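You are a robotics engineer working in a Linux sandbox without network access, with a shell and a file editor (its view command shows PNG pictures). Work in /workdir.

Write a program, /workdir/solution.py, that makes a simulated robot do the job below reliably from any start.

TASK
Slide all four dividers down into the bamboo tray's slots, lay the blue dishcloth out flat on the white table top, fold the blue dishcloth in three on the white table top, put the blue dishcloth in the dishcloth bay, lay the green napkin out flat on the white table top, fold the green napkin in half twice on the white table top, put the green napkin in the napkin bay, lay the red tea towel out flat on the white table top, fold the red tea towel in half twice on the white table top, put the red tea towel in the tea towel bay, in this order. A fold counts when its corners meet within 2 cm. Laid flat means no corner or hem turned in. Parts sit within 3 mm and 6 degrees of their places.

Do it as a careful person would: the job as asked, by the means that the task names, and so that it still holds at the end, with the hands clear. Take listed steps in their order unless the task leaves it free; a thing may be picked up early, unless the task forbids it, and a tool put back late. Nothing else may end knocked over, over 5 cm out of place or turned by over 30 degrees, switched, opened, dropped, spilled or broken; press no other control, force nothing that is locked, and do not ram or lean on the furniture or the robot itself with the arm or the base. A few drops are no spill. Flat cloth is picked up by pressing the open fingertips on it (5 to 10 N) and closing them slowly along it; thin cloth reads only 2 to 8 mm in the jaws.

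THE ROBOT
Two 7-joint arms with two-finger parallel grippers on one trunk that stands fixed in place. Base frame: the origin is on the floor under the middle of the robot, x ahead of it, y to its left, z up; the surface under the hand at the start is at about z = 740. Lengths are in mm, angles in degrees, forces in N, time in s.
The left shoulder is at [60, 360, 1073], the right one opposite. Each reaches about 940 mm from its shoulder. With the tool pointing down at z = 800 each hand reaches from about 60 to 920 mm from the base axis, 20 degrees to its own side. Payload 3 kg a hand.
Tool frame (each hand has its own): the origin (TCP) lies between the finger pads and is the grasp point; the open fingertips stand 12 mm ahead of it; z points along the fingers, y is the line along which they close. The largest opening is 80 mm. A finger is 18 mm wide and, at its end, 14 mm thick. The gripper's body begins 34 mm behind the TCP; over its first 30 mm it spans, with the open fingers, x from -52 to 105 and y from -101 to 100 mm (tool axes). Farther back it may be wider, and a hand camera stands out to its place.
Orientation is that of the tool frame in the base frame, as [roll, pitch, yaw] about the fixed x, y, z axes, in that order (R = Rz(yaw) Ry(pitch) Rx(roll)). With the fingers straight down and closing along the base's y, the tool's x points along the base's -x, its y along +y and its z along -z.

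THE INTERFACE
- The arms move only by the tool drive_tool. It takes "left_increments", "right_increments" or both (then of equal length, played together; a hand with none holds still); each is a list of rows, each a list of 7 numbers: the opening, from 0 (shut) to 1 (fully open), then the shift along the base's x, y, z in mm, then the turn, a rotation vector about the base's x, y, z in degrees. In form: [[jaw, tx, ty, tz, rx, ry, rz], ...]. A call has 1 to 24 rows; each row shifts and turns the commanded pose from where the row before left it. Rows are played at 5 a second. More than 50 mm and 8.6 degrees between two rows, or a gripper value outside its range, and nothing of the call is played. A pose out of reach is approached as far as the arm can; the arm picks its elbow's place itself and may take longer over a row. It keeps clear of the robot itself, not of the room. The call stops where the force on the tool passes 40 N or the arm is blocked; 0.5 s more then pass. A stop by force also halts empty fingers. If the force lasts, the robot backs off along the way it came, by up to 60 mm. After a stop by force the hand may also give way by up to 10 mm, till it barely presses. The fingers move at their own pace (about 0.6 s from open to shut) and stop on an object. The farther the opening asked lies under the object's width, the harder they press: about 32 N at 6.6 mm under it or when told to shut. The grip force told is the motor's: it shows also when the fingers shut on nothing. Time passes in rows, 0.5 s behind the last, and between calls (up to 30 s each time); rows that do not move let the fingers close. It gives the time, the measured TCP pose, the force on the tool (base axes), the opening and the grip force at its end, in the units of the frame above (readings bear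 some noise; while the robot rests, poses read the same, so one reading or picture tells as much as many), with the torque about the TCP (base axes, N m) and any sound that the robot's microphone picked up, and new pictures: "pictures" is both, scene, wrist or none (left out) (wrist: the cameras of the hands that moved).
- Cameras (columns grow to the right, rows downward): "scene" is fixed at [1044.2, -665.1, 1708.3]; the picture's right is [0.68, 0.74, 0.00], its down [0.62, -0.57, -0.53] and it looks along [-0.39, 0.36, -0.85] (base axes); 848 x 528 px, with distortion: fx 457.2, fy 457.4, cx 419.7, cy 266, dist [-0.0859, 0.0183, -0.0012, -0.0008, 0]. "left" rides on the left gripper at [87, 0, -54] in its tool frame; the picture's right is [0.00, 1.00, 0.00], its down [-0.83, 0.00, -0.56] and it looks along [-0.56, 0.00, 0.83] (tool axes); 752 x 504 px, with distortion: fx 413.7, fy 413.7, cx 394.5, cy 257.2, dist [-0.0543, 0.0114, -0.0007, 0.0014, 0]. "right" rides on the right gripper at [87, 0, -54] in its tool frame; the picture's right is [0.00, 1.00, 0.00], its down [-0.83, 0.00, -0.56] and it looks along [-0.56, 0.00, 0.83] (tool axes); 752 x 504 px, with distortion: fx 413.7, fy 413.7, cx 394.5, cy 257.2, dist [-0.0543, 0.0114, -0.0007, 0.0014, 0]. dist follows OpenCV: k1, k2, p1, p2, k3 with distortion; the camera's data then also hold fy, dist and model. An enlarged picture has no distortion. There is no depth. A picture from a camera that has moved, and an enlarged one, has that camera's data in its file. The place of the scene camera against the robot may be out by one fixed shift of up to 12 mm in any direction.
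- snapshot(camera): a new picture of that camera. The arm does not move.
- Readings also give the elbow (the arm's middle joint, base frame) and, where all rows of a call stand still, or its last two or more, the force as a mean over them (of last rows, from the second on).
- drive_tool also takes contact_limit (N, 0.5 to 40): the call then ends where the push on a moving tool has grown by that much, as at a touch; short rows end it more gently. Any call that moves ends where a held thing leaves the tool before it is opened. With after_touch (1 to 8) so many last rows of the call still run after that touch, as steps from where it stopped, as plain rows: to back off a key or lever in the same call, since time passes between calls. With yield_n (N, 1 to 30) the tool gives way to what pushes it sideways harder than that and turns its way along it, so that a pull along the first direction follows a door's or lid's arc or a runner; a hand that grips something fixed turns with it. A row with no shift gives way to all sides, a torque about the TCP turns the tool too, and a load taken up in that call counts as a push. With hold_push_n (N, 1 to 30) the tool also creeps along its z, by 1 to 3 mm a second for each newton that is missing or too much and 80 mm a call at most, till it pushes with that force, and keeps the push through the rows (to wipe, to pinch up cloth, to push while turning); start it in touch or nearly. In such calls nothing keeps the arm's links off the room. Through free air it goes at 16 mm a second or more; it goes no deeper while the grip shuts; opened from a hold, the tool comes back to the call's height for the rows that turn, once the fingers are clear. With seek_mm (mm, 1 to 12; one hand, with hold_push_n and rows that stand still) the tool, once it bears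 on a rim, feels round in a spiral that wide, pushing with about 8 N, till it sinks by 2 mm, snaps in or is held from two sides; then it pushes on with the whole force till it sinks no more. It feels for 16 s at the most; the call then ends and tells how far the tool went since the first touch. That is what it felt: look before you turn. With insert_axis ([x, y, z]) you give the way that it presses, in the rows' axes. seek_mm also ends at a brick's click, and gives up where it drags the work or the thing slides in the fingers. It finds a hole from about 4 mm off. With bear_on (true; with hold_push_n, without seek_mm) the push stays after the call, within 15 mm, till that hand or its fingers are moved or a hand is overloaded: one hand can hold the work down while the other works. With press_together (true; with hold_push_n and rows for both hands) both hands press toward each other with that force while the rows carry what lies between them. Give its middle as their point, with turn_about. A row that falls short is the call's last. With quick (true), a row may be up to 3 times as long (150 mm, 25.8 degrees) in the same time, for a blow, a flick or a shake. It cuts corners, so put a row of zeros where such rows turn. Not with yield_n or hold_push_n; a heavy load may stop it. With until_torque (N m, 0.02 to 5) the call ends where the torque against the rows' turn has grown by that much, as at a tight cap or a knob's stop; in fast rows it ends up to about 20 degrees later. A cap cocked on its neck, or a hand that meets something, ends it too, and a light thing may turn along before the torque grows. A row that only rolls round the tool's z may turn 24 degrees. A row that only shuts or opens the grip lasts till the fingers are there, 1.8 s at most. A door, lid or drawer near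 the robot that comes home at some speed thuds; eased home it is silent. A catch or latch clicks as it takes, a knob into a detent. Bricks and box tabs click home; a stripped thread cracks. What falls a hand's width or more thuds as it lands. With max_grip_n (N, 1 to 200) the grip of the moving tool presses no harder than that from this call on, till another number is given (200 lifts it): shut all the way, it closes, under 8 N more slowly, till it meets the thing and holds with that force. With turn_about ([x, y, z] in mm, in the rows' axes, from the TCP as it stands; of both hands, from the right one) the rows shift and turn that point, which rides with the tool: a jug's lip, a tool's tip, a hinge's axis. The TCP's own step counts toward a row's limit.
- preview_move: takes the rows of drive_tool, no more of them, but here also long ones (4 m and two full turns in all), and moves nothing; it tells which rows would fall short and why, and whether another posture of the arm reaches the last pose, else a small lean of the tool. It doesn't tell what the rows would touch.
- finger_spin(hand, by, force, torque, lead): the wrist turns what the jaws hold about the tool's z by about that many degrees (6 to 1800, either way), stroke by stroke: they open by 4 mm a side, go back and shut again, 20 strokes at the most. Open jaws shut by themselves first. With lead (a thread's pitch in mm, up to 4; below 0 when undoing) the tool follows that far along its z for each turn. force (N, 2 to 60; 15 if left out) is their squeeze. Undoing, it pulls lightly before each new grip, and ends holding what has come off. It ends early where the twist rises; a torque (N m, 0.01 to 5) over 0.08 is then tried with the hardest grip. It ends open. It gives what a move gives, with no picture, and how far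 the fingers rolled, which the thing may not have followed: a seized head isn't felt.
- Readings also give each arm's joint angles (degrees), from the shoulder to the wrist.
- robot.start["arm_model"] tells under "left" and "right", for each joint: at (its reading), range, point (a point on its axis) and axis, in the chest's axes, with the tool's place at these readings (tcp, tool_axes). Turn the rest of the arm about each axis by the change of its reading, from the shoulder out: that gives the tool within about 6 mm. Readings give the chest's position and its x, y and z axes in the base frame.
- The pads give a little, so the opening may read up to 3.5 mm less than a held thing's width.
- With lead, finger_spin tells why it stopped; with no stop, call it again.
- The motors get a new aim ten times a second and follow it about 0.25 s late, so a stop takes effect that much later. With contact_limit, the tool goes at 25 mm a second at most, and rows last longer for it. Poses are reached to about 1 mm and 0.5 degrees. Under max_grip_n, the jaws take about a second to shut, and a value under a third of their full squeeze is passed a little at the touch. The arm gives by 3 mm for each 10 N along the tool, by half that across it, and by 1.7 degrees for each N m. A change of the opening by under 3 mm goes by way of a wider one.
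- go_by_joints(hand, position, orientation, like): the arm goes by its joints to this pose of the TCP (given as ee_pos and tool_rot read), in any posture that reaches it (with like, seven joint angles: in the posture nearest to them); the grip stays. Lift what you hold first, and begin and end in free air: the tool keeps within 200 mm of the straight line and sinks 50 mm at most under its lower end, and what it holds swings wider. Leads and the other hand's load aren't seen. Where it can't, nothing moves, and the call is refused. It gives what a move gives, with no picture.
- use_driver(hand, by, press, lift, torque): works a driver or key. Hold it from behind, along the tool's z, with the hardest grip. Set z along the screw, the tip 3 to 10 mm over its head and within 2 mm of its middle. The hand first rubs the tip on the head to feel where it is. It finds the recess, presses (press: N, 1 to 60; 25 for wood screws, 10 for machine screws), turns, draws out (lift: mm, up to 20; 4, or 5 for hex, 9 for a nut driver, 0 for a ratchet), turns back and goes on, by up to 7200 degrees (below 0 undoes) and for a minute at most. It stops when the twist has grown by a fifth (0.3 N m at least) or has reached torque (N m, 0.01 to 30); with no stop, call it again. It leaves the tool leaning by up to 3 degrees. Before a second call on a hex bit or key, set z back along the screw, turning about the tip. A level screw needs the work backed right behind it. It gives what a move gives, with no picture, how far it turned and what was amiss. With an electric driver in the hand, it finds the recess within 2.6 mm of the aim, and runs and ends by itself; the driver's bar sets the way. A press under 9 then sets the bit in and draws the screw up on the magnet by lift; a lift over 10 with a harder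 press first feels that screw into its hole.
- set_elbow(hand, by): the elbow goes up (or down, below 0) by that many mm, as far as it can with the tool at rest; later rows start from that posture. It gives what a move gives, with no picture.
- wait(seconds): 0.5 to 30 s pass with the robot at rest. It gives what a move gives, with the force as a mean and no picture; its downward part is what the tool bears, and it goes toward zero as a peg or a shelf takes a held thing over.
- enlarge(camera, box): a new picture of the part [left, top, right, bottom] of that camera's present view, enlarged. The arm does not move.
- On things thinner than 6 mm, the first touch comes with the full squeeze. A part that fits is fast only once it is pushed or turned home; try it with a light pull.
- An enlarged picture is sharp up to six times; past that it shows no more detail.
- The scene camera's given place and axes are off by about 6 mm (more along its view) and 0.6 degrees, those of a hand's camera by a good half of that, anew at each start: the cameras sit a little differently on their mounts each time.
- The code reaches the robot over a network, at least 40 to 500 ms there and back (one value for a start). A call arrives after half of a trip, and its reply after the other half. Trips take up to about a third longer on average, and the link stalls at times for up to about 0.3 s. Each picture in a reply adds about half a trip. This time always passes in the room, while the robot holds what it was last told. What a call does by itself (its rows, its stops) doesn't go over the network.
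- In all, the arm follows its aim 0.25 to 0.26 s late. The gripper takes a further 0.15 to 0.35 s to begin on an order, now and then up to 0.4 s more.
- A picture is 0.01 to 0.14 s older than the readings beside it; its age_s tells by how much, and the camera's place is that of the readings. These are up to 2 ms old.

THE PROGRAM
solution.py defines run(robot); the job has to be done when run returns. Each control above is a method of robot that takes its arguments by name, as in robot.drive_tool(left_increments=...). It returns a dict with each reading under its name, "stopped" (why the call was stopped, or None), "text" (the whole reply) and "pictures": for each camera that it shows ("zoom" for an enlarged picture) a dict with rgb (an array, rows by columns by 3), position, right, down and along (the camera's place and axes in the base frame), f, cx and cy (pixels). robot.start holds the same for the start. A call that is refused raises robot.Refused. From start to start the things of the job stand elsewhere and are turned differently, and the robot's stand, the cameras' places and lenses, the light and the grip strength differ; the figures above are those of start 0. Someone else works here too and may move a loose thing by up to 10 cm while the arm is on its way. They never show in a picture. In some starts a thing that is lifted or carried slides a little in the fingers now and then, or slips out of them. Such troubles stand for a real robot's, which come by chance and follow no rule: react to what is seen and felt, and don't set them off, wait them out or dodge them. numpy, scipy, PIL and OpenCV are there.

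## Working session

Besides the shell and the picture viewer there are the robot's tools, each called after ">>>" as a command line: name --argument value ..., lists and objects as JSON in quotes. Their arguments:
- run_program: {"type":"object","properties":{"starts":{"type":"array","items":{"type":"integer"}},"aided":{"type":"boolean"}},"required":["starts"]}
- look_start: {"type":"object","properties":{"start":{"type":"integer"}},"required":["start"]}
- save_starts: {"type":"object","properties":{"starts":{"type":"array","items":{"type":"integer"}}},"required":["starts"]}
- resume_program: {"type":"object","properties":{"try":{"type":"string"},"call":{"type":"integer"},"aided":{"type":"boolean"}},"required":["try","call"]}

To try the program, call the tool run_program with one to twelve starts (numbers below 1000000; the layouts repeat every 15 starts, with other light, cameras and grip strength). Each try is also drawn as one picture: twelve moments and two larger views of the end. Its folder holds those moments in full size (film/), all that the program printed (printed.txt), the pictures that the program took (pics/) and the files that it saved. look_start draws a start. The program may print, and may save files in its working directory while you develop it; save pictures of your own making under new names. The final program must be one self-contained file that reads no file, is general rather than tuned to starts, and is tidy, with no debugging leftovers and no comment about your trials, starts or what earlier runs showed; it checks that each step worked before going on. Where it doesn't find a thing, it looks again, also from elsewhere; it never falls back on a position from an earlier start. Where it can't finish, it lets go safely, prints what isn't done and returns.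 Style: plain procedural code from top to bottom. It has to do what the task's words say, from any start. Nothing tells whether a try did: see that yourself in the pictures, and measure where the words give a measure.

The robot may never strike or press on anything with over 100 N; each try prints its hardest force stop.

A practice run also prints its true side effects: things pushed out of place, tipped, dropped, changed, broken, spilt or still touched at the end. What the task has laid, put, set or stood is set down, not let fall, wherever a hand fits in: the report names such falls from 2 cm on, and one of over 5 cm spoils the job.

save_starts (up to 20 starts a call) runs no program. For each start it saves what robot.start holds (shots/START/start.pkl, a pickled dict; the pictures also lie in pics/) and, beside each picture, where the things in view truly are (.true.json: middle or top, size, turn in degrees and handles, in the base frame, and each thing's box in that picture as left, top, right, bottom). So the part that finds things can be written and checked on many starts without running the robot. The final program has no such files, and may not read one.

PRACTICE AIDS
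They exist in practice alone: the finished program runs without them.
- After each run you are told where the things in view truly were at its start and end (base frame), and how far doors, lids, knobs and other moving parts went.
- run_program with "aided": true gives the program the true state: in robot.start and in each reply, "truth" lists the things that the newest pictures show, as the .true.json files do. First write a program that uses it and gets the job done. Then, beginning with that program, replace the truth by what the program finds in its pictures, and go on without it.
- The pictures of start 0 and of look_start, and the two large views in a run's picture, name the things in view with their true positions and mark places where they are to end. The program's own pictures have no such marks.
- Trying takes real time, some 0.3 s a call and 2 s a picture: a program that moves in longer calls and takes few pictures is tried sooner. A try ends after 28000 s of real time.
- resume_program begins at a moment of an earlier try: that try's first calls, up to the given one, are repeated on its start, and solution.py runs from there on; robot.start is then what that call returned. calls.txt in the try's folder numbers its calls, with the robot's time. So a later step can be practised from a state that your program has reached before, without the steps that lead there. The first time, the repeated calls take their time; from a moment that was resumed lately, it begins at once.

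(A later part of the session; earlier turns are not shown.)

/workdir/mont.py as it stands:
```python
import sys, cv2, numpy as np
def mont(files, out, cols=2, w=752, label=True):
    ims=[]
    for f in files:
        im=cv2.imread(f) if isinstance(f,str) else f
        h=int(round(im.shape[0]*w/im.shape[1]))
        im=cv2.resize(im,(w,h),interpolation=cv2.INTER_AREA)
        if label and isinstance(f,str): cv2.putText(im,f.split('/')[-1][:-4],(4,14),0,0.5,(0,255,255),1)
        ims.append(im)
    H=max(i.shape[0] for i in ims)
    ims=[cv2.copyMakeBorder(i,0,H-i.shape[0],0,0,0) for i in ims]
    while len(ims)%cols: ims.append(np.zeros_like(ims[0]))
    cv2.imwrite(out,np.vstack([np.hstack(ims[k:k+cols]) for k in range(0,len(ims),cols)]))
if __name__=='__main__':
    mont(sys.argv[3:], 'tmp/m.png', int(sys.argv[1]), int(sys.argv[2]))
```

```bash
cd /workdir; cat src/e_outline.py src/g_flatten.py
```

```text
# ---------------------------------------------------------------- seeing the cloths

# For each cloth: the range of its hue, the least depth of its colour, and its short and long side.
CLOTHS = {"blue dishcloth": {"hue": (-160, -100), "depth": 0.24, "sides": (250, 250), "leg": 12},
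          "green napkin": {"hue": (105, 165), "depth": 0.2, "sides": (250, 250), "leg": 12},
          "red tea towel": {"hue": (-20, 20), "depth": 0.15, "sides": (260, 370), "leg": 24}}


def colour_test(name):
    def test(logs):
        hue, depth = hue_and_depth(logs)
        return (hue > CLOTHS[name]["hue"][0]) & (hue < CLOTHS[name]["hue"][1]) & (depth > CLOTHS[name]["depth"])
    return test


def outline_of(view, name, z=TABLE + 2):
    """The cloth's outline, anticlockwise in steps of 1 mm, and for each point whether the picture is cut off there."""
    x, y = view["position"][:2]
    box = (state["edge"] - 90, 1160, max(y - 620, state["tray"][1] - 200), min(y + 620, state["tray"][1] + 1120))
    pixels = project(view, plane_grid(box, z))
    shown = sample(view["valid"], pixels) > 0.99
    mask = cv2.morphologyEx(np.uint8(colour_test(name)(sample(view["logs"], pixels)) & shown), cv2.MORPH_OPEN, np.ones((2, 2)))
    if name == "red tea towel":
        mask = cv2.morphologyEx(mask, cv2.MORPH_CLOSE, cv2.getStructuringElement(cv2.MORPH_ELLIPSE, (45, 45)))
    contours = cv2.findContours(mask, cv2.RETR_EXTERNAL, cv2.CHAIN_APPROX_NONE)[0]
    if not contours or max(map(cv2.contourArea, contours)) < 600:
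        return None, None
    cells = max(contours, key=cv2.contourArea)[:, 0, ::-1]
    cut = cv2.erode(np.uint8(shown), np.ones((7, 7)), borderValue=0)[tuple(cells.T)] == 0
    points = ndimage.gaussian_filter1d(cells + [box[0] - 0.5, box[2] - 0.5], 1.0, axis=0, mode="wrap")
    run = np.r_[0, np.cumsum(np.linalg.norm(np.diff(points, axis=0), axis=1))]
    steps = np.arange(0, run[-1] + 0.5)
    outline = np.column_stack([np.interp(steps, run, points[:, 0]), np.interp(steps, run, points[:, 1]), 0 * steps + z])
    return outline, np.interp(steps, run, cut) > 0


def area_of(outline):
    return cv2.contourArea(np.float32(outline[:, :2]))


def middle_of(outline):
    moments = cv2.moments(np.float32(outline[:, :2]))
    return np.array([moments["m10"] / moments["m00"], moments["m01"] / moments["m00"], TABLE])


def corners_of(outline, cut, span=12):
    """The outline's corners, those most like a true corner of the cloth first.

    Each has its tip, the bearing that leads from there into the cloth, its angle and its rating from 0 to 1."""
    def shifted(k):
        return np.roll(outline, -k, 0)

    ahead, behind = shifted(9) - outline, outline - shifted(-9)
    bend = np.degrees(np.arctan2(np.cross(behind, ahead)[:, 2], (ahead * behind).sum(1)))
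    peaks = (bend == ndimage.maximum_filter1d(bend, 17, mode="wrap")) & (bend > 35)
    corners = []
    for i in np.flatnonzero(peaks & ~ndimage.maximum_filter1d(cut, 21, mode="wrap")):
        lines, straight = [], []
        for side in (1, -1):
            leg = outline.take(i + side * np.arange(3, 60), 0, mode="wrap")
            start, direction = leg[:span].mean(0), unit(leg[span - 3:span + 1].mean(0) - leg[:4].mean(0))
            astray = np.abs(np.cross(leg - start, direction)[:, 2]) > span / 12 + 0.12 * np.arange(len(leg))
            lines.append((start, direction))
            straight.append(3 + np.r_[astray, True].argmax())
        (a, u), (b, v) = lines
        angle = (bearing(v) - bearing(u)) % 360
        if 10 < angle < 150:
            tip = a + u * np.cross(b - a, v)[2] / np.cross(u, v)[2]
            blunt = np.linalg.norm(outline - tip, axis=1).min() * math.sin(math.radians(angle / 2)) / 0.7
            rating = (math.exp(-((angle - 88) / (45 if angle < 88 else 25)) ** 2) * math.exp(-(max(blunt - span / 10, 0) / 1.8) ** 2)
                      * min(1, min(straight) / 28) * min(1, 0.4 + sum(straight) / 150))
            corners.append({"tip": outline[i], "index": i, "inward": bearing(u) + angle / 2, "angle": angle, "rating": rating})
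    return sorted(corners, key=lambda c: -c["rating"])


def covers(outline, points):
    """Whether each point lies within the outline."""
    origin = outline[:, :2].min(0) - 2
    mask = np.zeros(np.int32(np.ptp(outline[:, :2], axis=0) + 5), np.uint8)
    cv2.fillPoly(mask, [np.int32(outline[:, 1::-1] - origin[::-1] + 0.5)], 1)
    cells = np.clip(np.int32(np.asarray(points)[..., :2] - origin + 0.5), 0, np.array(mask.shape) - 1)
    return mask[cells[..., 0], cells[..., 1]] > 0


def quadrangle_of(outline):
    """The corners (near right, far right, far left, near left) in which the outline's four sides would meet."""
    box = np.array([at(p, outline[0, 2]) for p in cv2.boxPoints(cv2.minAreaRect(np.float32(outline[:, :2])))])
    box = box[np.argsort([bearing(p - box.mean(0)) for p in box])]
    box = np.roll(box, -np.argmin(box[:, 0] + box[:, 1]), 0)
    for _ in range(2):
        sides = np.roll(box, -1, 0) - box
        lengths = np.linalg.norm(sides, axis=1)
        along = ((outline[:, None] - box) * sides).sum(2) / lengths ** 2
        nearest = np.abs(np.cross(outline[:, None] - box, sides)[..., 2] / lengths).argmin(1)
        lines = []
        for k in range(4):
            points = outline[(nearest == k) & (np.abs(along[:, k] - 0.5) < 0.44), :2]
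            if len(points) < 10:
                return box
            line = cv2.fitLine(np.float32(points), cv2.DIST_HUBER, 1.5, 0.01, 0.01).ravel()
            lines.append((at(line[2:], outline[0, 2]), at(line[:2], 0)))
        crossings = [(a, u, b, v, np.cross(u, v)[2]) for (a, u), (b, v) in zip(lines[-1:] + lines[:-1], lines)]
        if min(abs(c[4]) for c in crossings) < 0.5:
            return box
        box = np.array([a + u * np.cross(b - a, v)[2] / sine for a, u, b, v, sine in crossings])
    return box


def side_lengths(corners):
    """The lengths of the right, far, left and near side."""
    return np.linalg.norm(np.roll(corners, -1, 0) - corners, axis=1)


def departure(outline, corners):
    """How far the outline strays from the quadrangle, and the quadrangle's corners from the outline."""
    polygon = np.float32(corners[:, :2])
    astray = max(abs(cv2.pointPolygonTest(polygon, tuple(map(float, p[:2])), True)) for p in outline[::3])
    return astray, max(np.linalg.norm(outline - c, axis=1).min() for c in corners)


def seen_along(corners, direction):
    """The same corners, beginning with the side that runs most nearly along this bearing."""
    sides = np.roll(corners, -1, 0) - corners
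    return np.roll(corners, -np.argmax(sides @ heading(direction) / side_lengths(corners)), 0)


# ---------------------------------------------------------------- laying a cloth out flat

def is_flat(name, outline, corners):
    short, long = CLOTHS[name]["sides"]
    misfit = min(np.abs(side_lengths(corners) - [a, b, a, b]).max() for a, b in ((short, long), (long, short)))
    return misfit < 12 and max(departure(outline, corners)) < 8 and corners[:, 0].min() > state["edge"]


def within_reach(hand, corner):
    return reach_margin(hand, corner["tip"] + 20 * heading(corner["inward"]) + 20 * UP, DOWN) > 0


def rate_pair(name, outline, right, left):
    """How much two corners promise as a pair, on which side of them the cloth lies, and whether a whole hem joins them."""
    short, long = CLOTHS[name]["sides"]
    chord = left["tip"] - right["tip"]
    distance, axis = np.linalg.norm(chord), bearing(chord)
    behind = np.mean([heading(c["inward"]) @ heading(axis - 90) for c in (right, left)])
    facing = 1 if behind > 0 else -1
    first, last = (left, right) if facing > 0 else (right, left)
    between = np.roll(outline, -first["index"], 0)[:(last["index"] - first["index"]) % len(outline) + 1]
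    straight = np.abs(np.cross(between - right["tip"], unit(chord))[:, 2]).max() < 12
    whole = straight and min(abs(distance - short), abs(distance - long)) < 14
    fit = ((140 < distance < long + 25) * (10 < axis < 170) * (1.3 if whole else 0.3 + min(distance / long, 1) ** 3) * (2.5 if whole else 1)
           * min(abs(behind) * 1.5 + 0.1, 1) * (1.2 - abs(axis - 90) / 300))
    return right["worth"] * left["worth"] * fit * within_reach("right", right) * within_reach("left", left), facing, whole


def lay_out_flat(name, near, y):
    """Take the cloth by corner after corner and draw it out, till it lies flat. Gives its corners, or None."""
    short, long = CLOTHS[name]["sides"]
    tried, let_go, area, action = [], [], 0, None
    for n in range(16):
        view, outline, cut = see_cloth(name, near)
        if outline is None:
            return None
        frame, share = quadrangle_of(outline), area_of(outline) / short / long
        corners = [c for c in corners_of(outline, cut, CLOTHS[name]["leg"]) if c["tip"][0] > state["edge"] + 5][:7]
        tried = tried[-4:] if abs(area_of(outline) - area) < 2500 else []
        area = area_of(outline)
        for c in corners:
            c["tries"] = sum(np.linalg.norm(c["tip"] - tip) < 15 for tip in tried)
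            pinched = any(np.linalg.norm((c["tip"] - p)[:2]) < 70 for p in let_go)
            c["worth"] = (c["rating"] + 0.05) * 0.6 ** c["tries"] * (0.3 if pinched else 1)
        pairs = [(*rate_pair(name, outline, a, b), a, b) for a in corners for b in corners if a is not b]
        score, facing, whole, right, left = max(pairs, key=lambda pair: pair[0], default=(0,) * 5)
        single = max((c for c in corners if any(within_reach(h, c) for h in HANDS)), key=lambda c: c["worth"], default=None)
        chosen = [right, left] if score > (0.03 if n else 0.12) else [single] if single else []
        gap = min(42 + 10 * max([c["tries"] for c in chosen], default=0), 68)
        if is_flat(name, outline, frame):
            action = "flat"
        elif len(chosen) == 2 and action == "lay" and share > 0.78:
            action = "draw"
        elif action in ("lay", "draw") and share > 0.95:
            action = "wait"
        elif len(chosen) == 2:
            spots, turns, cost = corner_grip(outline, right["tip"], left["tip"], facing, gap)
            astride = whole and share > 0.56 and gap == 42 and min(right["rating"], left["rating"]) > 0.35
            action = "lay" if astride or cost < 200 else "hang"
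        else:
            action = "hang" if single else "move"
        state["note"](view, outline, corners, chosen, n, action + "*" * (action == "lay" and bool(astride)), share, frame)
        if action == "flat":
            return frame
        if state["reply"]["time"] > state["cap"]:
            return None
        near = np.array([650, y, TABLE])
        if action == "wait":
            take_reply(state["robot"].wait(seconds=12))
        elif action == "draw":
            room = min(right["tip"][0], left["tip"][0]) - state["edge"] - 8
            distance = min(60, room) if facing > 0 else np.clip(state["edge"] + 25 + short - frame[1:3, 0].min() + (long - short) * (np.linalg.norm(left["tip"] - right["tip"]) < 300), 40, 85)
            draw_smooth(right["tip"], left["tip"], facing, distance)
            let_go = [p - [facing * distance, 0, 0] for p in let_go]
        elif action == "lay":
            tried += [c["tip"] for c in chosen]
            hem = (take_side(right["tip"], left["tip"], facing, [("astride", 16, 60)] * 2) if astride
                   else take_hem(spots, turns, (gap, gap), facing, gap + OVERLAP))
            if hem and stretch_and_lay(name, hem, y):
                let_go, tried = [position(hand) for hand in HANDS], []
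            else:
                action = None
        elif action == "hang":
            tried.append(single["tip"])
            let_go = [p] if (p := hang_and_draw(name, outline, single, y, gap)) is not None else let_go
        else:
            move_heap(outline, np.array([640, y, TABLE]))
    return None
```

```bash
cd /workdir; cat src/f_handling.py; cat exp5.py head.py dev.py last.sh
```

```text
# ---------------------------------------------------------------- handling cloth

SIDE = {"left": 1, "right": -1}
OTHER = {"left": "right", "right": "left"}
TOUCH = TABLE + FINGERTIP + 3.0
OVERLAP = 7.0


def reaching(hand, p, R):
    """The orientation R, leaning out no more than it must for the hand to reach p."""
    axis = heading(bearing(np.asarray(p) - SHOULDER[hand]) - 90)
    leans = np.arange(0, 71, 2.0)
    margins = [reach_margin(hand, p, turn(axis, lean) @ R) for lean in leans]
    return turn(axis, leans[np.argmax(np.minimum(margins, 8))]) @ R


def carry(hand, p, R, **pace):
    return way(hand, p, reaching(hand, p, R), **pace)


def nearer_hand(p):
    return "left" if p[1] > 0 else "right"


def has_cloth(hand):
    bite = state["bite"]
    return aim(hand)[2] < bite + 0.1 and opening(hand) < 40 and (bite > 0 or opening(hand) > 0.9)


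def see_cloth(name, near, height=480):
    """Look down on a cloth till all of it shows. Gives the picture, its outline and where that is cut off."""
    for _ in range(3):
        hand = nearer_hand(near)
        view = look(hand, near - [0.15 * height, 0, 0], height, -180 * SIDE[hand], park(OTHER[hand]))
        outline, cut = outline_of(view, name)
        if outline is None or not cut.any():
            break
        near, height = at((outline.min(0) + outline.max(0)) / 2, TABLE), height + 40
    return view, outline, cut


def hem_orientations(axis, span, turns=(0, 0)):
    """How both hands stand at a hem that runs from the right one to the left one; they lean apart where they come close."""
    room = np.interp(wrap(axis - 90) + 90, [0, 45, 90, 135, 180], [255, 175, 175, 195, 285])
    lean = np.clip((room - span * heading(np.mean(turns))[0]) / 6, 0, 17)
    yaws = {hand: axis - 90 - 90 * SIDE[hand] + t for hand, t in zip(HANDS, turns)}
    return {hand: tool(yaw, lean * (1 - 0.3 * SIDE[hand] * heading(axis + np.mean(turns))[0]), yaw) for hand, yaw in yaws.items()}


def over(spot, R, height=0.0):
    """Where the TCP is when the fingertips' lowest edge stands this high over cloth at the spot."""
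    edge = FINGERTIP * R[:, 2] - 9 * R[:, 0] * np.clip(R[2, 0] * 8, -1, 1)
    return at(spot, TABLE + 3 + height) - edge


def press_on(poses, gaps, force):
    """Set the fingertips down on the cloth; poses gives each hand's spot and orientation."""
    for hand in poses:
        unwind(hand)
    go(both(*[carry(hand, over(spot, R, 80), R, jaw=gaps[hand], speed=450) for hand, (spot, R) in poses.items()],
            *[park(hand) for hand in HANDS if hand not in poses]))
    go(both(*[way(hand, over(spot, R, 28), R, speed=140) for hand, (spot, R) in poses.items()]),
       both(*[way(hand, over(spot, R, 6), speed=60) for hand, (spot, R) in poses.items()]))
    for _ in range(3):
        go(both(*[way(hand, rows=5) for hand in poses]), hold_push_n=force, pictures="wrist" if state.get("film") else None)
        if all(state["reply"][hand + "_force"][2] > force / 3 for hand in poses):
            break


def pinch(poses, gaps):
    """Press the open fingertips on the cloth and close them slowly along it."""
    press_on(poses, gaps, state["press"])
    before = [(position(h)[2], state["reply"][h + "_force"][2]) for h in poses]
    t0 = state["reply"]["time"]
    for n in range(3):
        if not go(both(*[way(hand, jaw=state["bite"], rows=3) for hand in poses]), hold_push_n=state["press"], pictures="wrist" if state.get("film") else None)["stopped"]:
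            break
    print("pinch", list(gaps.values()), n, np.array(before).ravel(), np.array([(position(h)[2], state["reply"][h + "_force"][2], opening(h), state["reply"][h + "_finger_force"]) for h in poses]).ravel(), round(state["reply"]["time"] - t0, 1))
    return all(has_cloth(hand) for hand in poses)


def rise(hands):
    go(both(*[carry(hand, aim(hand)[0] + 70 * UP, aim(hand)[1], speed=200) for hand in hands]), pictures="wrist" if state.get("film") else None)


def drop_pinch(gaps):
    go(both(*[way(hand, jaw=gap) for hand, gap in gaps.items()]))
    rise(gaps)


def release(outward, gaps):
    """Undo a pinch: the finger on the cloth's side stays where it is while the other one opens toward the bearing."""
    shifts = {hand: aim(hand)[1][:, 1] * (aim(hand)[1][:, 1] @ heading(outward[hand])) * gap / 2 for hand, gap in gaps.items()}
    go(both(*[way(hand, aim(hand)[0] + at(shifts[hand], 0), jaw=gap, rows=5) for hand, gap in gaps.items()]),
       both(*[way(hand, rows=2) for hand in gaps]))
    if state["reply"]["stopped"]:
        go(both(*[way(hand, jaw=gap) for hand, gap in gaps.items()]))
    rise(gaps)


def spot_at(outline, tip, inward, gap):
    """The place for a pinch along this bearing with both fingers on the cloth and the outer one nearest to a tip."""
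    grid = plane_grid((tip[0] - 80, tip[0] + 80, tip[1] - 80, tip[1] + 80), tip[2], 2.0).reshape(-1, 3)
    u, v = heading(inward), heading(inward + 90)
    pads = [along * u + across * v for along in (-gap / 2 - OVERLAP + 2, 0, gap / 2 + 7) for across in (-5, 5)]
    fits = covers(outline, grid[:, None] + np.array(pads)).all(1) & (grid[:, 0] > state["edge"] + 12 + gap / 2 * abs(u[0]))
    miss = np.linalg.norm(grid - gap / 2 * u - tip, axis=1) + 1000 * ~fits
    return grid[miss.argmin()], miss.min()


def single_yaw(hand, inward):
    """The yaw at which a hand closes along this bearing, with its wrist near the middle of its range."""
    return -70 * SIDE[hand] + wrap(inward - 90 + 70 * SIDE[hand], 180)


def move_heap(outline, goal):
    """Take a crumpled cloth by its middle and draw it to the goal."""
    inner = outline[outline[:, 0] > state["edge"] + 20]
    spot = middle_of(outline if len(inner) < 20 else inner)
    hand = nearer_hand(spot + goal - [0, 0, 0])
    yaw = bearing(spot - SHOULDER[hand])
    R = reaching(hand, at(spot, TOUCH + 30), tool(yaw + 180 * (hand == "right") - 180 * (hand == "left")))
    if pinch({hand: (spot, R)}, {hand: 70}) or opening(hand) > 1:
        go(carry(hand, at(spot, TABLE + 170), R), carry(hand, at(goal, TABLE + 170), R), carry(hand, at(goal, TOUCH + 25), R, speed=150))
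    drop_pinch({hand: 70})


def hang_and_draw(name, outline, corner, y, gap):
    """Let the cloth hang from one corner, and draw it out over the table so that its other corners show."""
    hand = max(HANDS, key=lambda h: reach_margin(h, corner["tip"], DOWN))
    side, length = SIDE[hand], math.hypot(*CLOTHS[name]["sides"]) - gap
    spot, _ = spot_at(outline, corner["tip"], corner["inward"], gap)
    yaw = single_yaw(hand, corner["inward"])
    if not pinch({hand: (spot, tool(yaw))}, {hand: gap}):
        return drop_pinch({hand: gap})
    inward = 45 * side
    turned = tool(yaw + wrap(inward - corner["inward"]))
    if abs(yaw + wrap(inward - corner["inward"]) + 40 * side) > 150:
        turned = tool(single_yaw(hand, inward))
    end = np.array([state["edge"] + 70, y - side * 90, TOUCH + 6])
    start = at(end + (length + 90) * heading(inward), TABLE + length + 40)
    go(carry(hand, at(spot, TABLE + 200), tool(yaw)), carry(hand, start, turned, speed=200), way(hand, rows=4))
    print("hung", opening(hand), state["reply"]["stopped"])
    if has_cloth(hand):
        go(carry(hand, end + 50 * heading(inward) + 30 * UP, turned), carry(hand, end - 4 * heading(inward) + 24 * UP, turned, speed=150), carry(hand, end, turned, speed=80))
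        release({hand: inward + 180}, {hand: gap})
        return end
    drop_pinch({hand: gap})


def corner_grip(outline, right, left, facing, gap):
    """Spots near two corners and the turns of the hands there, such that they stay clear of each other; and a rating."""
    axis = bearing(left - right)
    choices = [[(t, *spot_at(outline, tip, axis - 90 * facing + t, gap)) for t in (0, -25, 25, -50, 50)] for tip in (left, right)]

    def cost(choice):
        bulk = sum(max(55, 100 * abs(heading(t)[1]) + 20 * heading(t)[0]) for t, _, _ in choice)
        squeeze = max(bulk + 25 - np.linalg.norm(choice[0][1] - choice[1][1]), 0)
        return 10 * squeeze + sum(miss + abs(t) / 6 for t, _, miss in choice)

    best = min(((a, b) for a in choices[0] for b in choices[1]), key=cost)
    spots = [spot for _, spot, _ in best]
    return spots, [t + wrap(axis - bearing(spots[0] - spots[1])) for t, _, _ in best], cost(best)


def take_hem(spots, turns, gaps, facing, taken):
    """Pinch with both hands, at the left and the right spot. Gives what is held, or None.

    facing is 1 where the cloth lies beyond the hem and -1 where it lies nearer; taken is the length in the fingers."""
    hem = {"span": np.linalg.norm(spots[0] - spots[1]), "turns": turns, "gaps": dict(zip(HANDS, gaps)), "facing": facing,
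           "taken": taken, "middle": at((spots[0] + spots[1]) / 2, TABLE), "axis": bearing(spots[0] - spots[1])}
    orientations = hem_orientations(hem["axis"], hem["span"], turns)
    if pinch({hand: (spot, orientations[hand]) for hand, spot in zip(HANDS, spots)}, hem["gaps"]):
        return hem
    return drop_pinch(hem["gaps"])


def hold(hem, middle, height, axis, **pace):
    """The waypoint at which the held hem lies along this axis, this high over the place of its middle."""
    orientations = hem_orientations(axis, hem["span"], hem["turns"])
    return both(*[carry(hand, over(middle + SIDE[hand] * hem["span"] / 2 * heading(axis), R, height), R, **pace)
                  for hand, R in orientations.items()])


def still_held():
    return all(map(has_cloth, HANDS))


def let_go_of_hem(hem, axis):
    release({hand: axis + 90 * hem["facing"] - 45 * hem["facing"] * SIDE[hand] * (abs(t) > 30)
             for hand, t in zip(HANDS, hem["turns"])}, hem["gaps"])


def give_up_hem(hem):
    """Lower what is still held to the table and let it go."""
    print("give up", [opening(h) for h in HANDS], state["reply"]["stopped"])
    middle = (position("left") + position("right")) / 2
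    hem["span"] = max(hem["span"], 200)
    go(hold(hem, at([max(middle[0] - 150, state["edge"] + 110), middle[1]], TABLE), 30, 90))
    drop_pinch(hem["gaps"])


def stretch_and_lay(name, hem, y):
    """Lift the cloth by the held corners, pull the hem between them straight, and draw the cloth out over the table.

    A near hem is let go at the table's edge, where it falls open."""
    short, long = CLOTHS[name]["sides"]
    facing = hem["facing"]
    top, middle = long - hem["taken"] + 25, np.array([740 if facing > 0 else 580, y, TABLE])
    hem["span"] -= 4
    go(hold(hem, hem["middle"], 110, hem["axis"]), hold(hem, middle, top, 90), hold(hem, middle, top, 90, rows=2))
    taut = False
    if still_held():
        before, first = position("left") - position("right"), hem["span"]
        taut = go(both(*[way(hand, aim(hand)[0] + SIDE[hand] * (long + 40 - hem["span"]) / 2 * heading(90), speed=25) for hand in HANDS]),
                  contact_limit=1.6 if state["bite"] else 2.5)["stopped"]
        hem["span"] += (position("left") - position("right") - before)[1] - 8
        print("stretched", round(first), round(hem["span"]), [(opening(h), state["reply"][h + "_finger_force"], state["reply"][h + "_force"][1]) for h in HANDS], (taut or "")[:60])
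    if not still_held():
        return give_up_hem(hem)
    free = (short if hem["span"] > short + 20 else long) - hem["taken"]
    end = np.array([state["edge"] + (10 if facing > 0 else min(95 + free, 390)), y, TABLE])
    start = np.array([min(end[0] + free + 85, 880) if facing > 0 else state["edge"] + 50, y, TABLE])
    go(hold(hem, middle, free + 25, 90), hold(hem, start, free + 12, 90, speed=150), hold(hem, start, free + 12, 90, rows=3),
       hold(hem, end + [50 * facing, 0, 0], 35, 90, speed=200), hold(hem, end - [4 * facing, 0, 0], 28, 90, speed=150), hold(hem, end, 4, 90, speed=80))
    print("laid", [opening(h) for h in HANDS], state["reply"]["stopped"])
    if not still_held():
        return give_up_hem(hem)
    let_go_of_hem(hem, 90)
    return True


def draw_smooth(right, left, facing, distance):
    """Press the shut fingers on two corners and draw the cloth along by them, which rolls out what lies behind."""
    axis, along = bearing(left - right), unit(left - right)
    inward = heading(axis - 90 * facing)
    orientations = hem_orientations(axis, np.linalg.norm(left - right) - 30)
    poses = {hand: (tip + 20 * inward - SIDE[hand] * 14 * along, orientations[hand]) for hand, tip in zip(HANDS, (left, right))}
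    press_on({hand: (spot, reaching(hand, over(spot - max(-facing, 0) * distance * inward, R), R)) for hand, (spot, R) in poses.items()}, dict.fromkeys(HANDS, 4), 4)
    go(both(*[way(hand, aim(hand)[0] - distance * inward + SIDE[hand] * 2 * along, speed=60) for hand in HANDS]), hold_push_n=4)
    print("drawn", [(position(h)[2], state["reply"][h + "_force"]) for h in HANDS], state["reply"]["stopped"])
    rise(HANDS)


def take_side(right, left, facing, styles):
    """Take a straight side of a flat or folded cloth at its two corners; styles tells how for the left and the right one."""
    axis = bearing(left - right)
    inward, spots, turns, gaps = heading(axis - 90 * facing), [], [], []
    for hand, tip, (style, depth, gap) in zip(HANDS, (left, right), styles):
        diagonal = unit(inward - SIDE[hand] * heading(axis))
        spots.append(tip + depth * inward - 11 * SIDE[hand] * heading(axis) if style == "hem" else tip + depth * diagonal)
        turns.append({"hem": 0, "astride": 45, "diagonal": -45}[style] * facing * SIDE[hand])
        gaps.append(gap)
    taken = np.mean([depth + gap / 2 if style == "hem" else 0.7 * (depth + (9 if style == "astride" else gap / 2)) for style, depth, gap in styles])
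    turns = [t + wrap(axis - bearing(spots[0] - spots[1])) for t in turns]
    hem = take_hem(spots, turns, gaps, facing, taken)
    if hem:
        hem["tips"] = {hand: [(tip - spot) @ heading(hem["axis"]), (tip - spot) @ heading(hem["axis"] - 90)] for hand, tip, spot in zip(HANDS, (left, right), spots)}
    return hem


def take_across(corners, share, gap):
    """Pinch a flat cloth at its left and right side, this share of the way from its near side to its far one."""
    right, left = corners[0] + share * (corners[1] - corners[0]), corners[3] + share * (corners[2] - corners[3])
    along = unit(left - right)
    return take_hem([left - 11 * along, right + 11 * along], (0, 0), (gap, gap), 1, gap / 2)


def fold_by_the_middle(hem, length, end, axis):
    """Lift the cloth by its middle line till both halves hang, and draw them down on the table, crease first."""
    free, u = length / 2 - hem["taken"], heading(axis - 90 * hem["facing"])
    hem["span"] -= 2

    def place(s, height, **pace):
        return hold(hem, end + s * u, height, axis, **pace)

    go(hold(hem, hem["middle"], free + 25, hem["axis"], speed=120), place(free + 45, free + 25, speed=150), place(free + 45, free + 15, rows=4))
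    state["watch"]("lifted")
    if still_held():
        go(place(free + 20, free - 10, speed=120), place(40, 25, speed=120), place(0, 7, speed=100))
    if not still_held():
< truncated lines 284-368 >
... = take_across(q, 1 / 3, gap)
            if hem: break
            q = show(name, q.mean(0), 'retry')[1]
        if not hem: return
        fold_in_three(hem, 250)
        outline, q = show(name, q.mean(0), 'fold3', 320); q = seen_along(q, 0); corner = 0
    else:
        for gap in (42, 52):
            hem = take_across(q, 1 / 2, gap)
            if hem: break
            q = show(name, q.mean(0), 'retry')[1]
        if not hem: return
        x = state['edge'] + 55 + 0.355 * hem['span']
        fold_by_the_middle(hem, length, np.array([x, -90, TABLE]), 135)
        outline, q = show(name, np.array([x + 40, -50, TABLE]), 'fold1')
        state['press'] = 9
        for gap in (50 + 20 * (k // 6 % 2), 60):
            q = seen_along(q, -45); L = side_lengths(q)
            hem = take_across(q, 1 / 2, gap)
            if hem: break
            q = show(name, q.mean(0), 'retry')[1]
        if not hem: return
        fold_by_the_middle(hem, (L[0] + L[2]) / 2, np.array([570, -70, TABLE]), 90)
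        outline, q = show(name, np.array([620, -70, TABLE]), 'fold2', 260); q = seen_along(q, 0); corner = 2
        closeup('right', q[2] - [20, 20, 0], -130 + 360, 'f%02da' % state['n'], 200) if 0 else None
    state['press'] = 7
    carry_by_corner(q, corner, 25, np.array([660, -80, TABLE]), 90, TABLE)
    show(name, np.array([660, -80, TABLE]), 'moved', 300)
    robot.wait(seconds=8)
    show(name, np.array([660, -80, TABLE]), 'later', 300)
import sys, time, os, traceback
sys.path.insert(0, '/workdir')
import dev
dev.load_src(globals()); dev.quiet(globals())
def show(name, near, tag):
    view, outline, cut = see_cloth(name, near, 380)
    q = quadrangle_of(outline); state['n'] += 1
    print(tag, state['reply']['time'], 'area', round(area_of(outline)), side_lengths(q), np.array(departure(outline, q)))
    cv2.imwrite('r%d.png' % state['n'], dev.draw(globals(), view, outline, [], q, '%d %s' % (state['k'], tag)))
    return outline, q
def flatten(name, near, y, astride, cap):
    short, long = CLOTHS[name]['sides']
    tried = []; last = 0; laid = False; let = []
    for n in range(11):
        view, outline, cut = see_cloth(name, near)
        if outline is None: return
        corners = [q for q in corners_of(outline, cut) if q['tip'][0] > state['edge'] + 5][:7]
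        for q in corners:
            q['again'] = sum(np.linalg.norm(q['tip'] - t) < 15 for t in tried); q['clean'] = q['rating'] > 0.6
            q['rating'] = (q['rating'] + 0.05) * 0.6 ** q['again'] * 0.5 ** any(np.linalg.norm(q['tip'][:2] - t[:2]) < 60 for t in let)
        q4 = quadrangle_of(outline); near = middle_of(outline); L = side_lengths(q4); dep = departure(outline, q4); share = area_of(outline) / short / long
        print('round', n, state['reply']['time'], 'share', round(share, 3), L, np.array(dep))
        flat = min(np.abs(L - [short, long, short, long]).max(), np.abs(L - [long, short, long, short]).max()) < 13 and max(dep) < 8
        def ok(h, q): return reach_margin(h, q['tip'] + 20 * heading(q['inward']) + 20 * UP, DOWN) > 0
        def facing(a, b): return np.mean([heading(q['inward']) @ heading(bearing(b['tip'] - a['tip']) - 90) for q in (a, b)])
        def fit(a, b):
            d = np.linalg.norm(a['tip'] - b['tip']); axis = bearing(b['tip'] - a['tip'])
            return (d > 140) * (d < long + 25) * (0.3 + min(d / long, 1) ** 3) * (10 < axis < 170) * np.clip(abs(facing(a, b)) * 1.5 + 0.1, 0, 1) * (1.2 - 0.3 * abs(axis - 90) / 90)
        pairs = [(a['rating'] * b['rating'] * fit(a, b), a, b) for a in corners for b in corners if a is not b and ok('right', a) and ok('left', b)]
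        pair = max(pairs, key=lambda p: p[0]) if pairs else None
        two = pair and pair[0] > (0.03 if n else 0.12)
        ones = [q for q in corners if ok('left', q) or ok('right', q)]
        one = max(ones, key=lambda q: q['rating']) if ones else None
        chosen = pair[1:] if two else [one] if one else []
        gap = min(42 + 10 * max([q['again'] for q in chosen] + [0]), 68)
        tried = tried[-4:] * (abs(area_of(outline) - last) < 2500) + [q['tip'] for q in chosen]; last = area_of(outline)
        smooth = two and laid and share > 0.83
        side = two and pair[1]['clean'] and pair[2]['clean'] and min(abs(np.linalg.norm(pair[1]['tip'] - pair[2]['tip']) - l) for l in (short, long)) < 20
        state['n'] += 1
        cv2.imwrite('r%d.png' % state['n'], dev.draw(globals(), view, outline, corners, [] if flat else [q['tip'] for q in chosen],
                    '%d r%d %s' % (state['k'], n, 'flat' if flat else 'draw' if smooth else 'astride' if side and astride and gap == 42 else '')))
        if flat: return q4
        if state['reply']['time'] > cap: return
        laid = False; let = []
        if two:
            f = 1 if facing(*pair[1:]) > 0 else -1
            spots, turns, cost = corner_grip(outline, pair[1]['tip'], pair[2]['tip'], f, gap)
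            print('grip', f, np.round(turns), round(cost))
            two = cost < 200
        if smooth:
            draw_smooth(pair[1]['tip'], pair[2]['tip'], f, min(60, min(pair[1]['tip'][0], pair[2]['tip'][0]) - state['edge'] - 8) if f > 0 else 60); tried = []
        elif two:
            if side and astride and gap == 42: hem = take_side(pair[1]['tip'], pair[2]['tip'], f, [('astride', 15, 58)] * 2)
            else: hem = take_hem(spots, turns, (gap, gap), f, gap + OVERLAP)
            if hem:
                laid = stretch_and_lay(name, hem, y); let = [position(h) for h in HANDS] * laid; tried = []
        elif one: hang_and_draw(name, outline, one, y, gap)
        else: move_heap(outline, np.array([640, y, TABLE]))
        near = np.array([650, y, TABLE])
def side_toward(q, outward):
    k = max(range(4), key=lambda k: unit(q[k] + q[k - 1] - 2 * q.mean(0)) @ heading(outward))
    return q[k], q[k - 1], (side_lengths(q)[k] + side_lengths(q)[k - 2]) / 2
def closeup(hand, target, yaw, tag, dist=150, tilt=45):
    R = tool(yaw, tilt - CAMERA_PITCH, yaw)
    along = R @ np.array([-0.5635, 0, 0.826])
    eye = np.array(target, float) - dist * along
    p = eye - R @ CAMERA_IN_TOOL
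    go(way(hand, at(position(hand), 900), speed=400), way(hand, at(p, 900), R, 80, speed=400), way(hand, p, speed=200), pictures='wrist')
    cv2.imwrite(tag + '.png', state['reply']['pictures'][hand]['rgb'][..., ::-1])
def shake(d, n=3):
    rows = [[0, *d, 0, 0, 0]] + [[0, *(-2 * np.array(d)).tolist(), 0, 0, 0], [0, *(2 * np.array(d)).tolist(), 0, 0, 0]] * n + [[0, *(-1 * np.array(d)).tolist(), 0, 0, 0]] + [[0] * 7] * 5
    take_reply(state['robot'].drive_tool(left_increments=rows, right_increments=rows, quick=True)); print('shake', d, opening('left'), opening('right'), state['reply']['stopped'])
def watcher(half=120):
    state['scene'] = state['robot'].snapshot(camera='scene')['pictures']['scene']
    def watch(tag):
        hs = [h for h in HANDS if aim(h)[2] < 5] or ['right']
        p = np.mean([position(h) for h in hs], 0); p[2] = (p[2] + TABLE) / 2
        dev.zoom(globals(), p, half); print('watch', tag, state['z'], [(opening(h), state['reply'][h + '_finger_force']) for h in hs])
    state['watch'] = watch
"""Development helpers: loads the source parts into one namespace and logs the calls."""
import glob, time, json, os, pickle
import numpy as np, cv2
def load_src(ns, parts=None):
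    for f in sorted(glob.glob('/workdir/src/*.py')):
        if parts is None or os.path.basename(f)[0] in parts:
            exec(compile(open(f).read(), f, 'exec'), ns)
class Logged:
    def __init__(s, robot):
        s.r = robot; s.start = robot.start; s.Refused = robot.Refused; s.t0 = time.time(); s.n = 0
        s.log = open('calls.log', 'w'); s.truth = robot.start.get('truth')
    def __getattr__(s, name):
        def call(**kw):
            r = getattr(s.r, name)(**kw); s.n += 1
            if r.get('truth'): s.truth = r['truth']
            opts = {k: v for k, v in kw.items() if 'increments' not in k}
            hs = [h for h in ('left', 'right') if h + '_increments' in kw]
            nrows = len(kw[hs[0] + '_increments']) if hs else 0
            line = '%d real %.0f sim %s %s rows %d %s' % (s.n, time.time() - s.t0, r.get('time'), name, nrows, opts)
            for h in hs:
                line += ' | %s %s %s f %s w %s' % (h[0], r[h + '_ee_pos'], r[h + '_tool_rot'], r.get(h + '_mean force', r[h + '_force']), r[h + '_grip_width']) + ' j ' + str([round(a) for a in r[h + '_joint angles']])
            if hs:
                tail = r['text'].split('chest axes')[-1].split('\n', 1)
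                if len(tail) > 1: line += ' || ' + tail[1].replace('\n', ' / ')[:170]
                odd = [l for l in r['text'].split('chest axes')[0].split('\n') if l and not l.startswith(('time', 'left_', 'right_', 'chest')) and 'joints allow' not in l]
                if odd: line += ' ## ' + ' / '.join(odd)[:250]
            s.log.write(line + '\n'); s.log.flush()
            return r
        return call
def things(truth, name): return [t for t in truth if t['name'] == name]
def load(f):
    c = json.load(open(f[:-4] + '.json'))
    c = {k: (np.array(v) if isinstance(v, list) else v) for k, v in c.items()}
    c['rgb'] = cv2.imread(f)[..., ::-1].copy()
    return c
def top(ns, cam, box, z=742, step=1.0, grid=True):
    im = ns['sample'](cam['rgb'], ns['project'](cam, ns['plane_grid'](box, z, step)))[..., ::-1].copy()
    if grid:
        for x in range(int(np.ceil(box[0] / 50) * 50), int(box[1]), 50):
            r = int((x - box[0]) / step); cv2.putText(im, str(x), (0, r + 4), 0, 0.35, (0, 0, 255), 1)
            for y in range(int(np.ceil(box[2] / 50) * 50), int(box[3]), 50):
                c = int((y - box[2]) / step); cv2.drawMarker(im, (c, r), (0, 0, 0), cv2.MARKER_CROSS, 3)
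        for y in range(int(np.ceil(box[2] / 50) * 50), int(box[3]), 50):
            cv2.putText(im, str(y), (int((y - box[2]) / step) - 10, 10), 0, 0.35, (0, 0, 255), 1)
    return im
def quiet(ns):
    """Send the program's prints to notes.txt."""
    import builtins
    f = open('notes.txt', 'w'); np.set_printoptions(precision=2, suppress=True, linewidth=200)
    def p(*a):
        r = ns['state'].get('robot'); builtins.print('[%s]' % getattr(r, 'n', ''), *a, file=f, flush=True)
    ns['print'] = p; cv2.setNumThreads(1)
def draw(ns, view, outline, corners=(), marks=(), text='', half=None):
    c = (outline.min(0) + outline.max(0)) / 2; h = half or max(np.ptp(outline, axis=0).max() / 2 + 25, 130)
    box = (c[0] - h, c[0] + h, c[1] - h, c[1] + h); k = 2 * h / 460
    im = top(ns, view, box, 742, k)
    px = lambda p: (int((p[1] - box[2]) / k), int((p[0] - box[0]) / k))
    for p in outline[::3]: cv2.circle(im, px(p), 0, (0, 255, 255))
    for q in corners:
        if q['rating'] > 0.04:
            cv2.line(im, px(q['tip']), px(q['tip'] - 10 * ns['heading'](q['inward'])), (0, 0, 0), 1)
            cv2.putText(im, '%d/%d' % (q['rating'] * 100, q['angle']), px(q['tip'] - 14 * ns['heading'](q['inward']) - [0, 10, 0]), 0, 0.45, (160, 0, 160), 1)
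    for p in marks: cv2.circle(im, px(p), 8, (0, 200, 255), 2)
    cv2.putText(im, text, (30, 30), 0, 0.55, (0, 0, 0), 2)
    return im[:460, :460]
class Cap(Exception): pass
def dump_dividers(ns):
    """Practice only: get the dividers out of the work area by the true state."""
    st, go, way, tool, at = ns['state'], ns['go'], ns['way'], ns['tool'], ns['at']
    y = st['tray'][1]
    for rep in range(3):
        ns['look']('right', (640, y + 330), 480, 90)
        ds = [d for d in things(st['robot'].truth, 'tray divider') if d['centre'][1] > y + 200 and d['centre'][2] > 700]
        if not ds: break
        for d in sorted(ds, key=lambda d: d['centre'][0]):
            p = at(d['centre'], max(d['centre'][2] + 10, 754)); a = d['yaw'] % 180
            lean = next((l for l in range(0, 40, 2) if ns['reach_margin']('right', p, tool(a, l, a - 90)) > 0), 40)
            R = tool(a, lean, a - 90)
            go(way('right', p - 70 * R[:, 2], R, 44 if d['centre'][2] > 755 else 70, speed=600), way('right', p, speed=200), way('right', jaw=0))
            go(way('right', p + [-20, 0, 100], speed=300), way('right', [560 + 10 * ds.index(d), y - 200, 880], tool(0), speed=600), way('right', jaw=70))
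def bin_cloth(ns, name, to=None):
    st, go, way, at = ns['state'], ns['go'], ns['way'], ns['at']
    t = things(st['robot'].start['truth'], name)[0]; p = at(t['centre'], 760)
    h = 'left' if to is not None else 'right'
    if h == 'right' and ns['reach_margin'](h, p, ns['DOWN']) < -30:
        bin_cloth(ns, name, np.array([620., 0, 0])); p = np.array([620., 0, 760])
    yaw = ns['tool'](-90 * ns['SIDE'][h])
    go(ns['both'](ns['carry'](h, p + [0, 0, 90], yaw, jaw=70, speed=500), ns['park'](ns['OTHER'][h])), ns['carry'](h, p + [0, 0, 6], yaw, speed=150), way(h, jaw=0))
    to = np.array([800, st['tray'][1] - 50, 0]) if to is None else to
    go(ns['carry'](h, at(p, 950), yaw), ns['carry'](h, at(to, 950), yaw, speed=400), ns['carry'](h, at(to, 800), yaw), way(h, jaw=70), ns['carry'](h, at(to, 950), yaw, speed=400))
def sweep_dividers(ns):
    """Practice only: shove the dividers off the near edge, by the true state."""
    st, go, way, tool, at = ns['state'], ns['go'], ns['way'], ns['tool'], ns['at']
    y = st['tray'][1]
    ds = [d for d in things(st['robot'].start['truth'], 'tray divider')]
    for rep in range(3):
        if not ds: break
        d = max(ds, key=lambda d: d['centre'][0]); x = d['centre'][0] + abs(np.cos(np.radians(d['yaw']))) * 60 + 30
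        yy = d['centre'][1] if rep else np.mean([e['centre'][1] for e in ds])
        R = ns['reaching']('right', np.array([x, yy, 775]), tool(0))
        go(way('right', [x, yy, 850], R, 80, speed=600), way('right', [x, yy, 772], speed=300), way('right', [min(x, 780), yy, 770], tool(0), speed=240), way('right', [435, yy, 770], speed=240), way('right', [435, yy, 900], speed=600))
        ns['look']('right', (640, y + 330), 480, 90)
        ds = [d for d in things(st['robot'].truth, 'tray divider') if d['centre'][1] > y + 190 and d['centre'][2] > 700]

def resumed(ns, robot, edge=460, y=-505):
    robot = Logged(robot); ns['begin'](robot); st = ns['state']
    st.update(edge=edge, tray=np.array([752., y, 740, 0, 0, 0]), drop=5, n=0, k=0, bite=0, press=7, watch=lambda tag: None); st['way round'] = 1
    return robot
def zoom(ns, p, half=110):
    st = ns['state']; cam = st['scene']; c = ns['project'](cam, np.array(p, float))
    r = st['robot'].enlarge(camera='scene', box=[int(max(c[0] - half, 0)), int(max(c[1] - half * 0.62, 0)), int(min(c[0] + half, 848)), int(min(c[1] + half * 0.62, 528))])
    st['z'] = st.get('z', 0) + 1
    cv2.imwrite('z%02d.png' % st['z'], r['pictures']['zoom']['rgb'][..., ::-1])
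#!/bin/bash
# last.sh COLS WIDTH globs... : notes and montage of the newest run
cd /workdir; date; R=$(ls -d runs/* | tail -1); echo $R; cut -c1-260 $R/notes.txt; rm -f tmp/m.png
C=$1; W=$2; shift; shift; F=""; for g in "$@"; do F="$F $(ls $R/$g 2>/dev/null)"; done; python3 mont.py $C $W $F
```

```bash
cd /workdir; sed -n 280,337p src/f_handling.py; sed -n 1,36p exp5.py; ls runs/027_start90; cat mont.py
```

```text
    state["watch"]("lifted")
    if still_held():
        go(place(free + 20, free - 10, speed=120), place(40, 25, speed=120), place(0, 7, speed=100))
    if not still_held():
        return give_up_hem(hem)
    let_go_of_hem(hem, axis)
    return True


def fold_in_three(hem, length):
    """Carry the line a third of the way in over to the far hem, so that the cloth lies in three layers."""
    u, radius = heading(hem["axis"] - 90), length / 3 - hem["taken"]
    hem["span"] -= 2
    hem["facing"] = -1

    def place(s, height, **pace):
        return hold(hem, hem["middle"] + (length / 3 + s) * u, height, hem["axis"], **pace)

    go(place(-length / 3 + 15, 18, speed=80), place(-0.4 * radius, 0.7 * radius, speed=80), place(0.3 * radius, 0.75 * radius, speed=80),
       place(0.75 * radius, 0.5 * radius, speed=80), place(radius - 3, state["drop"] + 8, speed=80))
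    if not still_held():
        return give_up_hem(hem)
    let_go_of_hem(hem, hem["axis"])


def carry_by_corner(corners, k, depth, centre, along, floor):
    """Take a folded cloth astride its corner k and lay it down round the centre, its long sides along the bearing."""
    tip, hand = corners[k], "right"
    legs = [corners[(k + 1) % 4] - tip, corners[k - 1] - tip]
    inward = bearing(unit(legs[0]) + unit(legs[1]))
    spot, diagonal, gap = tip + depth * heading(inward), corners[k - 2] - tip, min(2 * depth + 26, 80)
    lengths = np.linalg.norm(legs, axis=1)
    period = 90 if np.ptp(lengths) < 30 else 180
    least = wrap(along - bearing(legs[lengths.argmax()]), period)

    def cost(choice):
        yaw, spin = choice
        return max(abs(yaw - 60), abs(yaw + spin - 60)) + 200 * (heading(bearing(diagonal) + spin)[0] < 0)

    yaw, spin = min(((wrap(inward + flip - 60) + 60, least + n * period) for flip in (0, 180) for n in range(-2, 3)), key=cost)
    if not pinch({hand: (spot, tool(yaw))}, {hand: gap}):
        return drop_pinch({hand: gap})
    turned = turn(UP, spin)
    end, u = at(centre + turned @ (spot - corners.mean(0)), TABLE), turned @ unit(corners[k - 2] - spot)
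    free, R = np.linalg.norm(corners[k - 2] - spot), tool(yaw + spin)

    def place(s, height, **pace):
        return carry(hand, over(end + s * u, R, floor - TABLE + height), R, **pace)

    go(carry(hand, over(spot + 0.3 * (corners[k - 2] - spot), tool(yaw), 0.75 * free), tool(yaw), speed=120),
       carry(hand, over(spot + 0.5 * (corners[k - 2] - spot), tool(yaw), free + 70), tool(yaw), speed=120),
       place(0.8 * free, free + 70, speed=200), place(0.8 * free, free + 70, rows=2))
    state["watch"]("hung")
    if has_cloth(hand):
        go(place(0.8 * free, free - 5, speed=120), place(0.4 * free, free / 2, speed=100))
        state["watch"]("half")
        go(place(25, 25, speed=100), place(0, 6, speed=80))
    drop_pinch({hand: 34})
exec(open('/workdir/head.py').read())
PLAN = [('green napkin', 0), ('green napkin', 2.05), ('red tea towel', 0), ('red tea towel', 2.2), ('green napkin', 2.05), ('blue dishcloth', 0),
        ('green napkin', 0), ('green napkin', 2.05), ('red tea towel', 0), ('red tea towel', 2.2), ('red tea towel', 2.2), ('blue dishcloth', 0)]
def note(view, outline, corners, chosen, n, action, share, frame):
    print('round', n, state['reply']['time'], action, 'share', round(share, 3), side_lengths(frame), np.array(departure(outline, frame)))
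    state['n'] += 1
    cv2.imwrite('r%02d.png' % state['n'], dev.draw(globals(), view, outline, corners, [q['tip'] for q in chosen] * (action != 'flat'), '%d r%d %s %.2f' % (state['k'], n, action, share)))
def show(name, near, tag, height=380):
    view, outline, cut = see_cloth(name, near, height)
    q = quadrangle_of(outline); state['n'] += 1
    print(tag, state['reply']['time'], 'area', round(area_of(outline)), side_lengths(q), np.array(departure(outline, q)))
    cv2.imwrite('f%02d.png' % state['n'], dev.draw(globals(), view, outline, [], q, '%d %s' % (state['k'], tag)))
    return outline, q
def run(robot):
    robot = dev.Logged(robot); begin(robot)
    k = state['k'] = int(os.getcwd().split('start')[-1])
    name, bite = PLAN[k % 12]
    state.update(drop=5, n=0, bite=bite, press=6 if bite else 7, note=note, watch=lambda tag: None)
    survey(); dev.dump_dividers(globals()); calibrate_left_camera()
    c = state['tray'][1] + 355
    if name[0] != 'g': dev.bin_cloth(globals(), 'green napkin', np.array([900, c + 620, 0]) if name[0] == 'b' else np.array([1000, c + 330, 0]))
    if name[0] != 'b': dev.bin_cloth(globals(), 'blue dishcloth')
    near = at(dev.things(robot.start['truth'], name)[0]['centre'], TABLE)
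    print(name, 'bite', bite, state['reply']['time']); state['cap'] = state['reply']['time'] + 210
    q = lay_out_flat(name, near, 0)
    if q is None: return
    state.update(bite=0, press=8); watcher(110)
    L = side_lengths(q); length = (L[0] + L[2]) / 2
    if name[0] == 'b':
        for gap in (42, 52):
            hem = take_across(q, 1 / 3, gap)
            if hem: break
            q = show(name, q.mean(0), 'retry')[1]
        if not hem: return
        fold_in_three(hem, 250)
        outline, q = show(name, q.mean(0), 'fold3', 320); q = seen_along(q, 0); corner = 0
calls.log
calls.txt
f05.png
f06.png
f07.png
f08.png
film
film.png
notes.txt
pics
printed.txt
r01.png
r02.png
r03.png
r04.png
solution.py
z01.png
z02.png
z03.png
z04.png
import sys, cv2, numpy as np
def mont(files, out, cols=2, w=752, label=True):
    ims=[]
    for f in files:
        im=cv2.imread(f) if isinstance(f,str) else f
        h=int(round(im.shape[0]*w/im.shape[1]))
        im=cv2.resize(im,(w,h),interpolation=cv2.INTER_AREA)
        if label and isinstance(f,str): cv2.putText(im,f.split('/')[-1][:-4],(4,14),0,0.5,(0,255,255),1)
        ims.append(im)
    H=max(i.shape[0] for i in ims)
    ims=[cv2.copyMakeBorder(i,0,H-i.shape[0],0,0,0) for i in ims]
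    while len(ims)%cols: ims.append(np.zeros_like(ims[0]))
    cv2.imwrite(out,np.vstack([np.hstack(ims[k:k+cols]) for k in range(0,len(ims),cols)]))
if __name__=='__main__':
    mont(sys.argv[3:], 'tmp/m.png', int(sys.argv[1]), int(sys.argv[2]))
```

```bash
cd /workdir; python3 mont.py 4 400 runs/027_start90/r*.png runs/027_start90/f*.png; cat runs/027_start90/notes.txt | cut -c1-200
```

```text
[5] calibrated [ 751.47 -555.97  740.     -0.11    0.      0.  ] 345 [-0.61 -0.91  9.27 -0.14  0.74  0.57] [np.float32(0.29518887), np.float32(0.007482207)] 460.0
[17] short [624. 540. 456. 371. 287. 203. 118.  34.  50.] 3
[18] short [33.  9. 51.] 2
[20] short [ 39.  82. 125.] 3
[21] short [ 17.  37.  58.  80. 101. 123.] 2
[23] short [24. 49. 74.] 3
[24] short [11. 23. 35. 48. 60. 73.] 2
[25] left 173 [-1.54 -0.46  1.6  -0.07 -0.06 -0.2 ]
[27] green napkin bite 0 73.0
[28] round 0 77.3 hang share 0.254 [126.24 204.72 126.24 204.72] [61.8  66.66]
[32] pinch [42] 0 [754.2   7. ] [754.3   7.6   2.1  34.4] 2.6
[33] hung 2.1 None
[37] round 1 102.4 lay* share 0.897 [220.74 229.64 260.61 251.96] [19.28 22.63]
[43] pinch [60, 60] 2 [752.2   9.9 753.1   7.6] [752.3   8.1   2.1  34.9 753.4   8.    2.3   6.4] 4.2
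[45] stretched 210 208 [(2.1, 35.0, -2.7), (2.2, 6.2, 1.1)] stopped in row 3 (left hand): the force on the tool changed 
[46] laid [2.1, 2.2] None
[49] round 2 134.7 draw share 0.87 [230.99 256.02 222.43 225.84] [25.74  9.45]
[54] drawn [(np.float64(753.6), [-2.6, 0.4, 6.0]), (np.float64(753.6), [-1.7, 0.9, 3.7])] None
[56] round 3 151.2 flat share 1.01 [251.06 253.15 253.18 249.18] [4.41 4.85]
[61] pinch [42, 42] 0 [753.5   7.9 753.4   7.9] [753.5   7.8   2.   35.2 753.4   8.4   1.9  34.5] 3.1
[63] watch lifted 1 [(2.0, 34.9), (1.9, 35.6)]
[67] fold1 175.0 area 31995 [253.97 126.96 255.51 123.77] [4.83 4.42]
[71] pinch [70, 70] 0 [755.3   8.2 755.7  10.1] [755.5   9.1   2.9  35.2 755.9   8.5   4.2   3.6] 8.8
[73] watch lifted 2 [(2.9, 35.1), (2.6, 34.5)]
[77] fold2 208.4 area 16889 [120.97 143.19 131.46 132.57] [14.48 17.88]
[82] pinch [76] 1 [752.2   8.2] [752.2   7.5   2.1  35. ] 3.8
[85] watch hung 3 [(2.1, 34.6)]
[87] watch half 4 [(2.1, 35.3)]
[91] moved 236.5 area 17958 [ 89.37 170.9  149.68 191.13] [27.69 31.98]
[93] later 246.9 area 18070 [ 86.54 171.56 149.04 193.1 ] [27.42 31.73]
```

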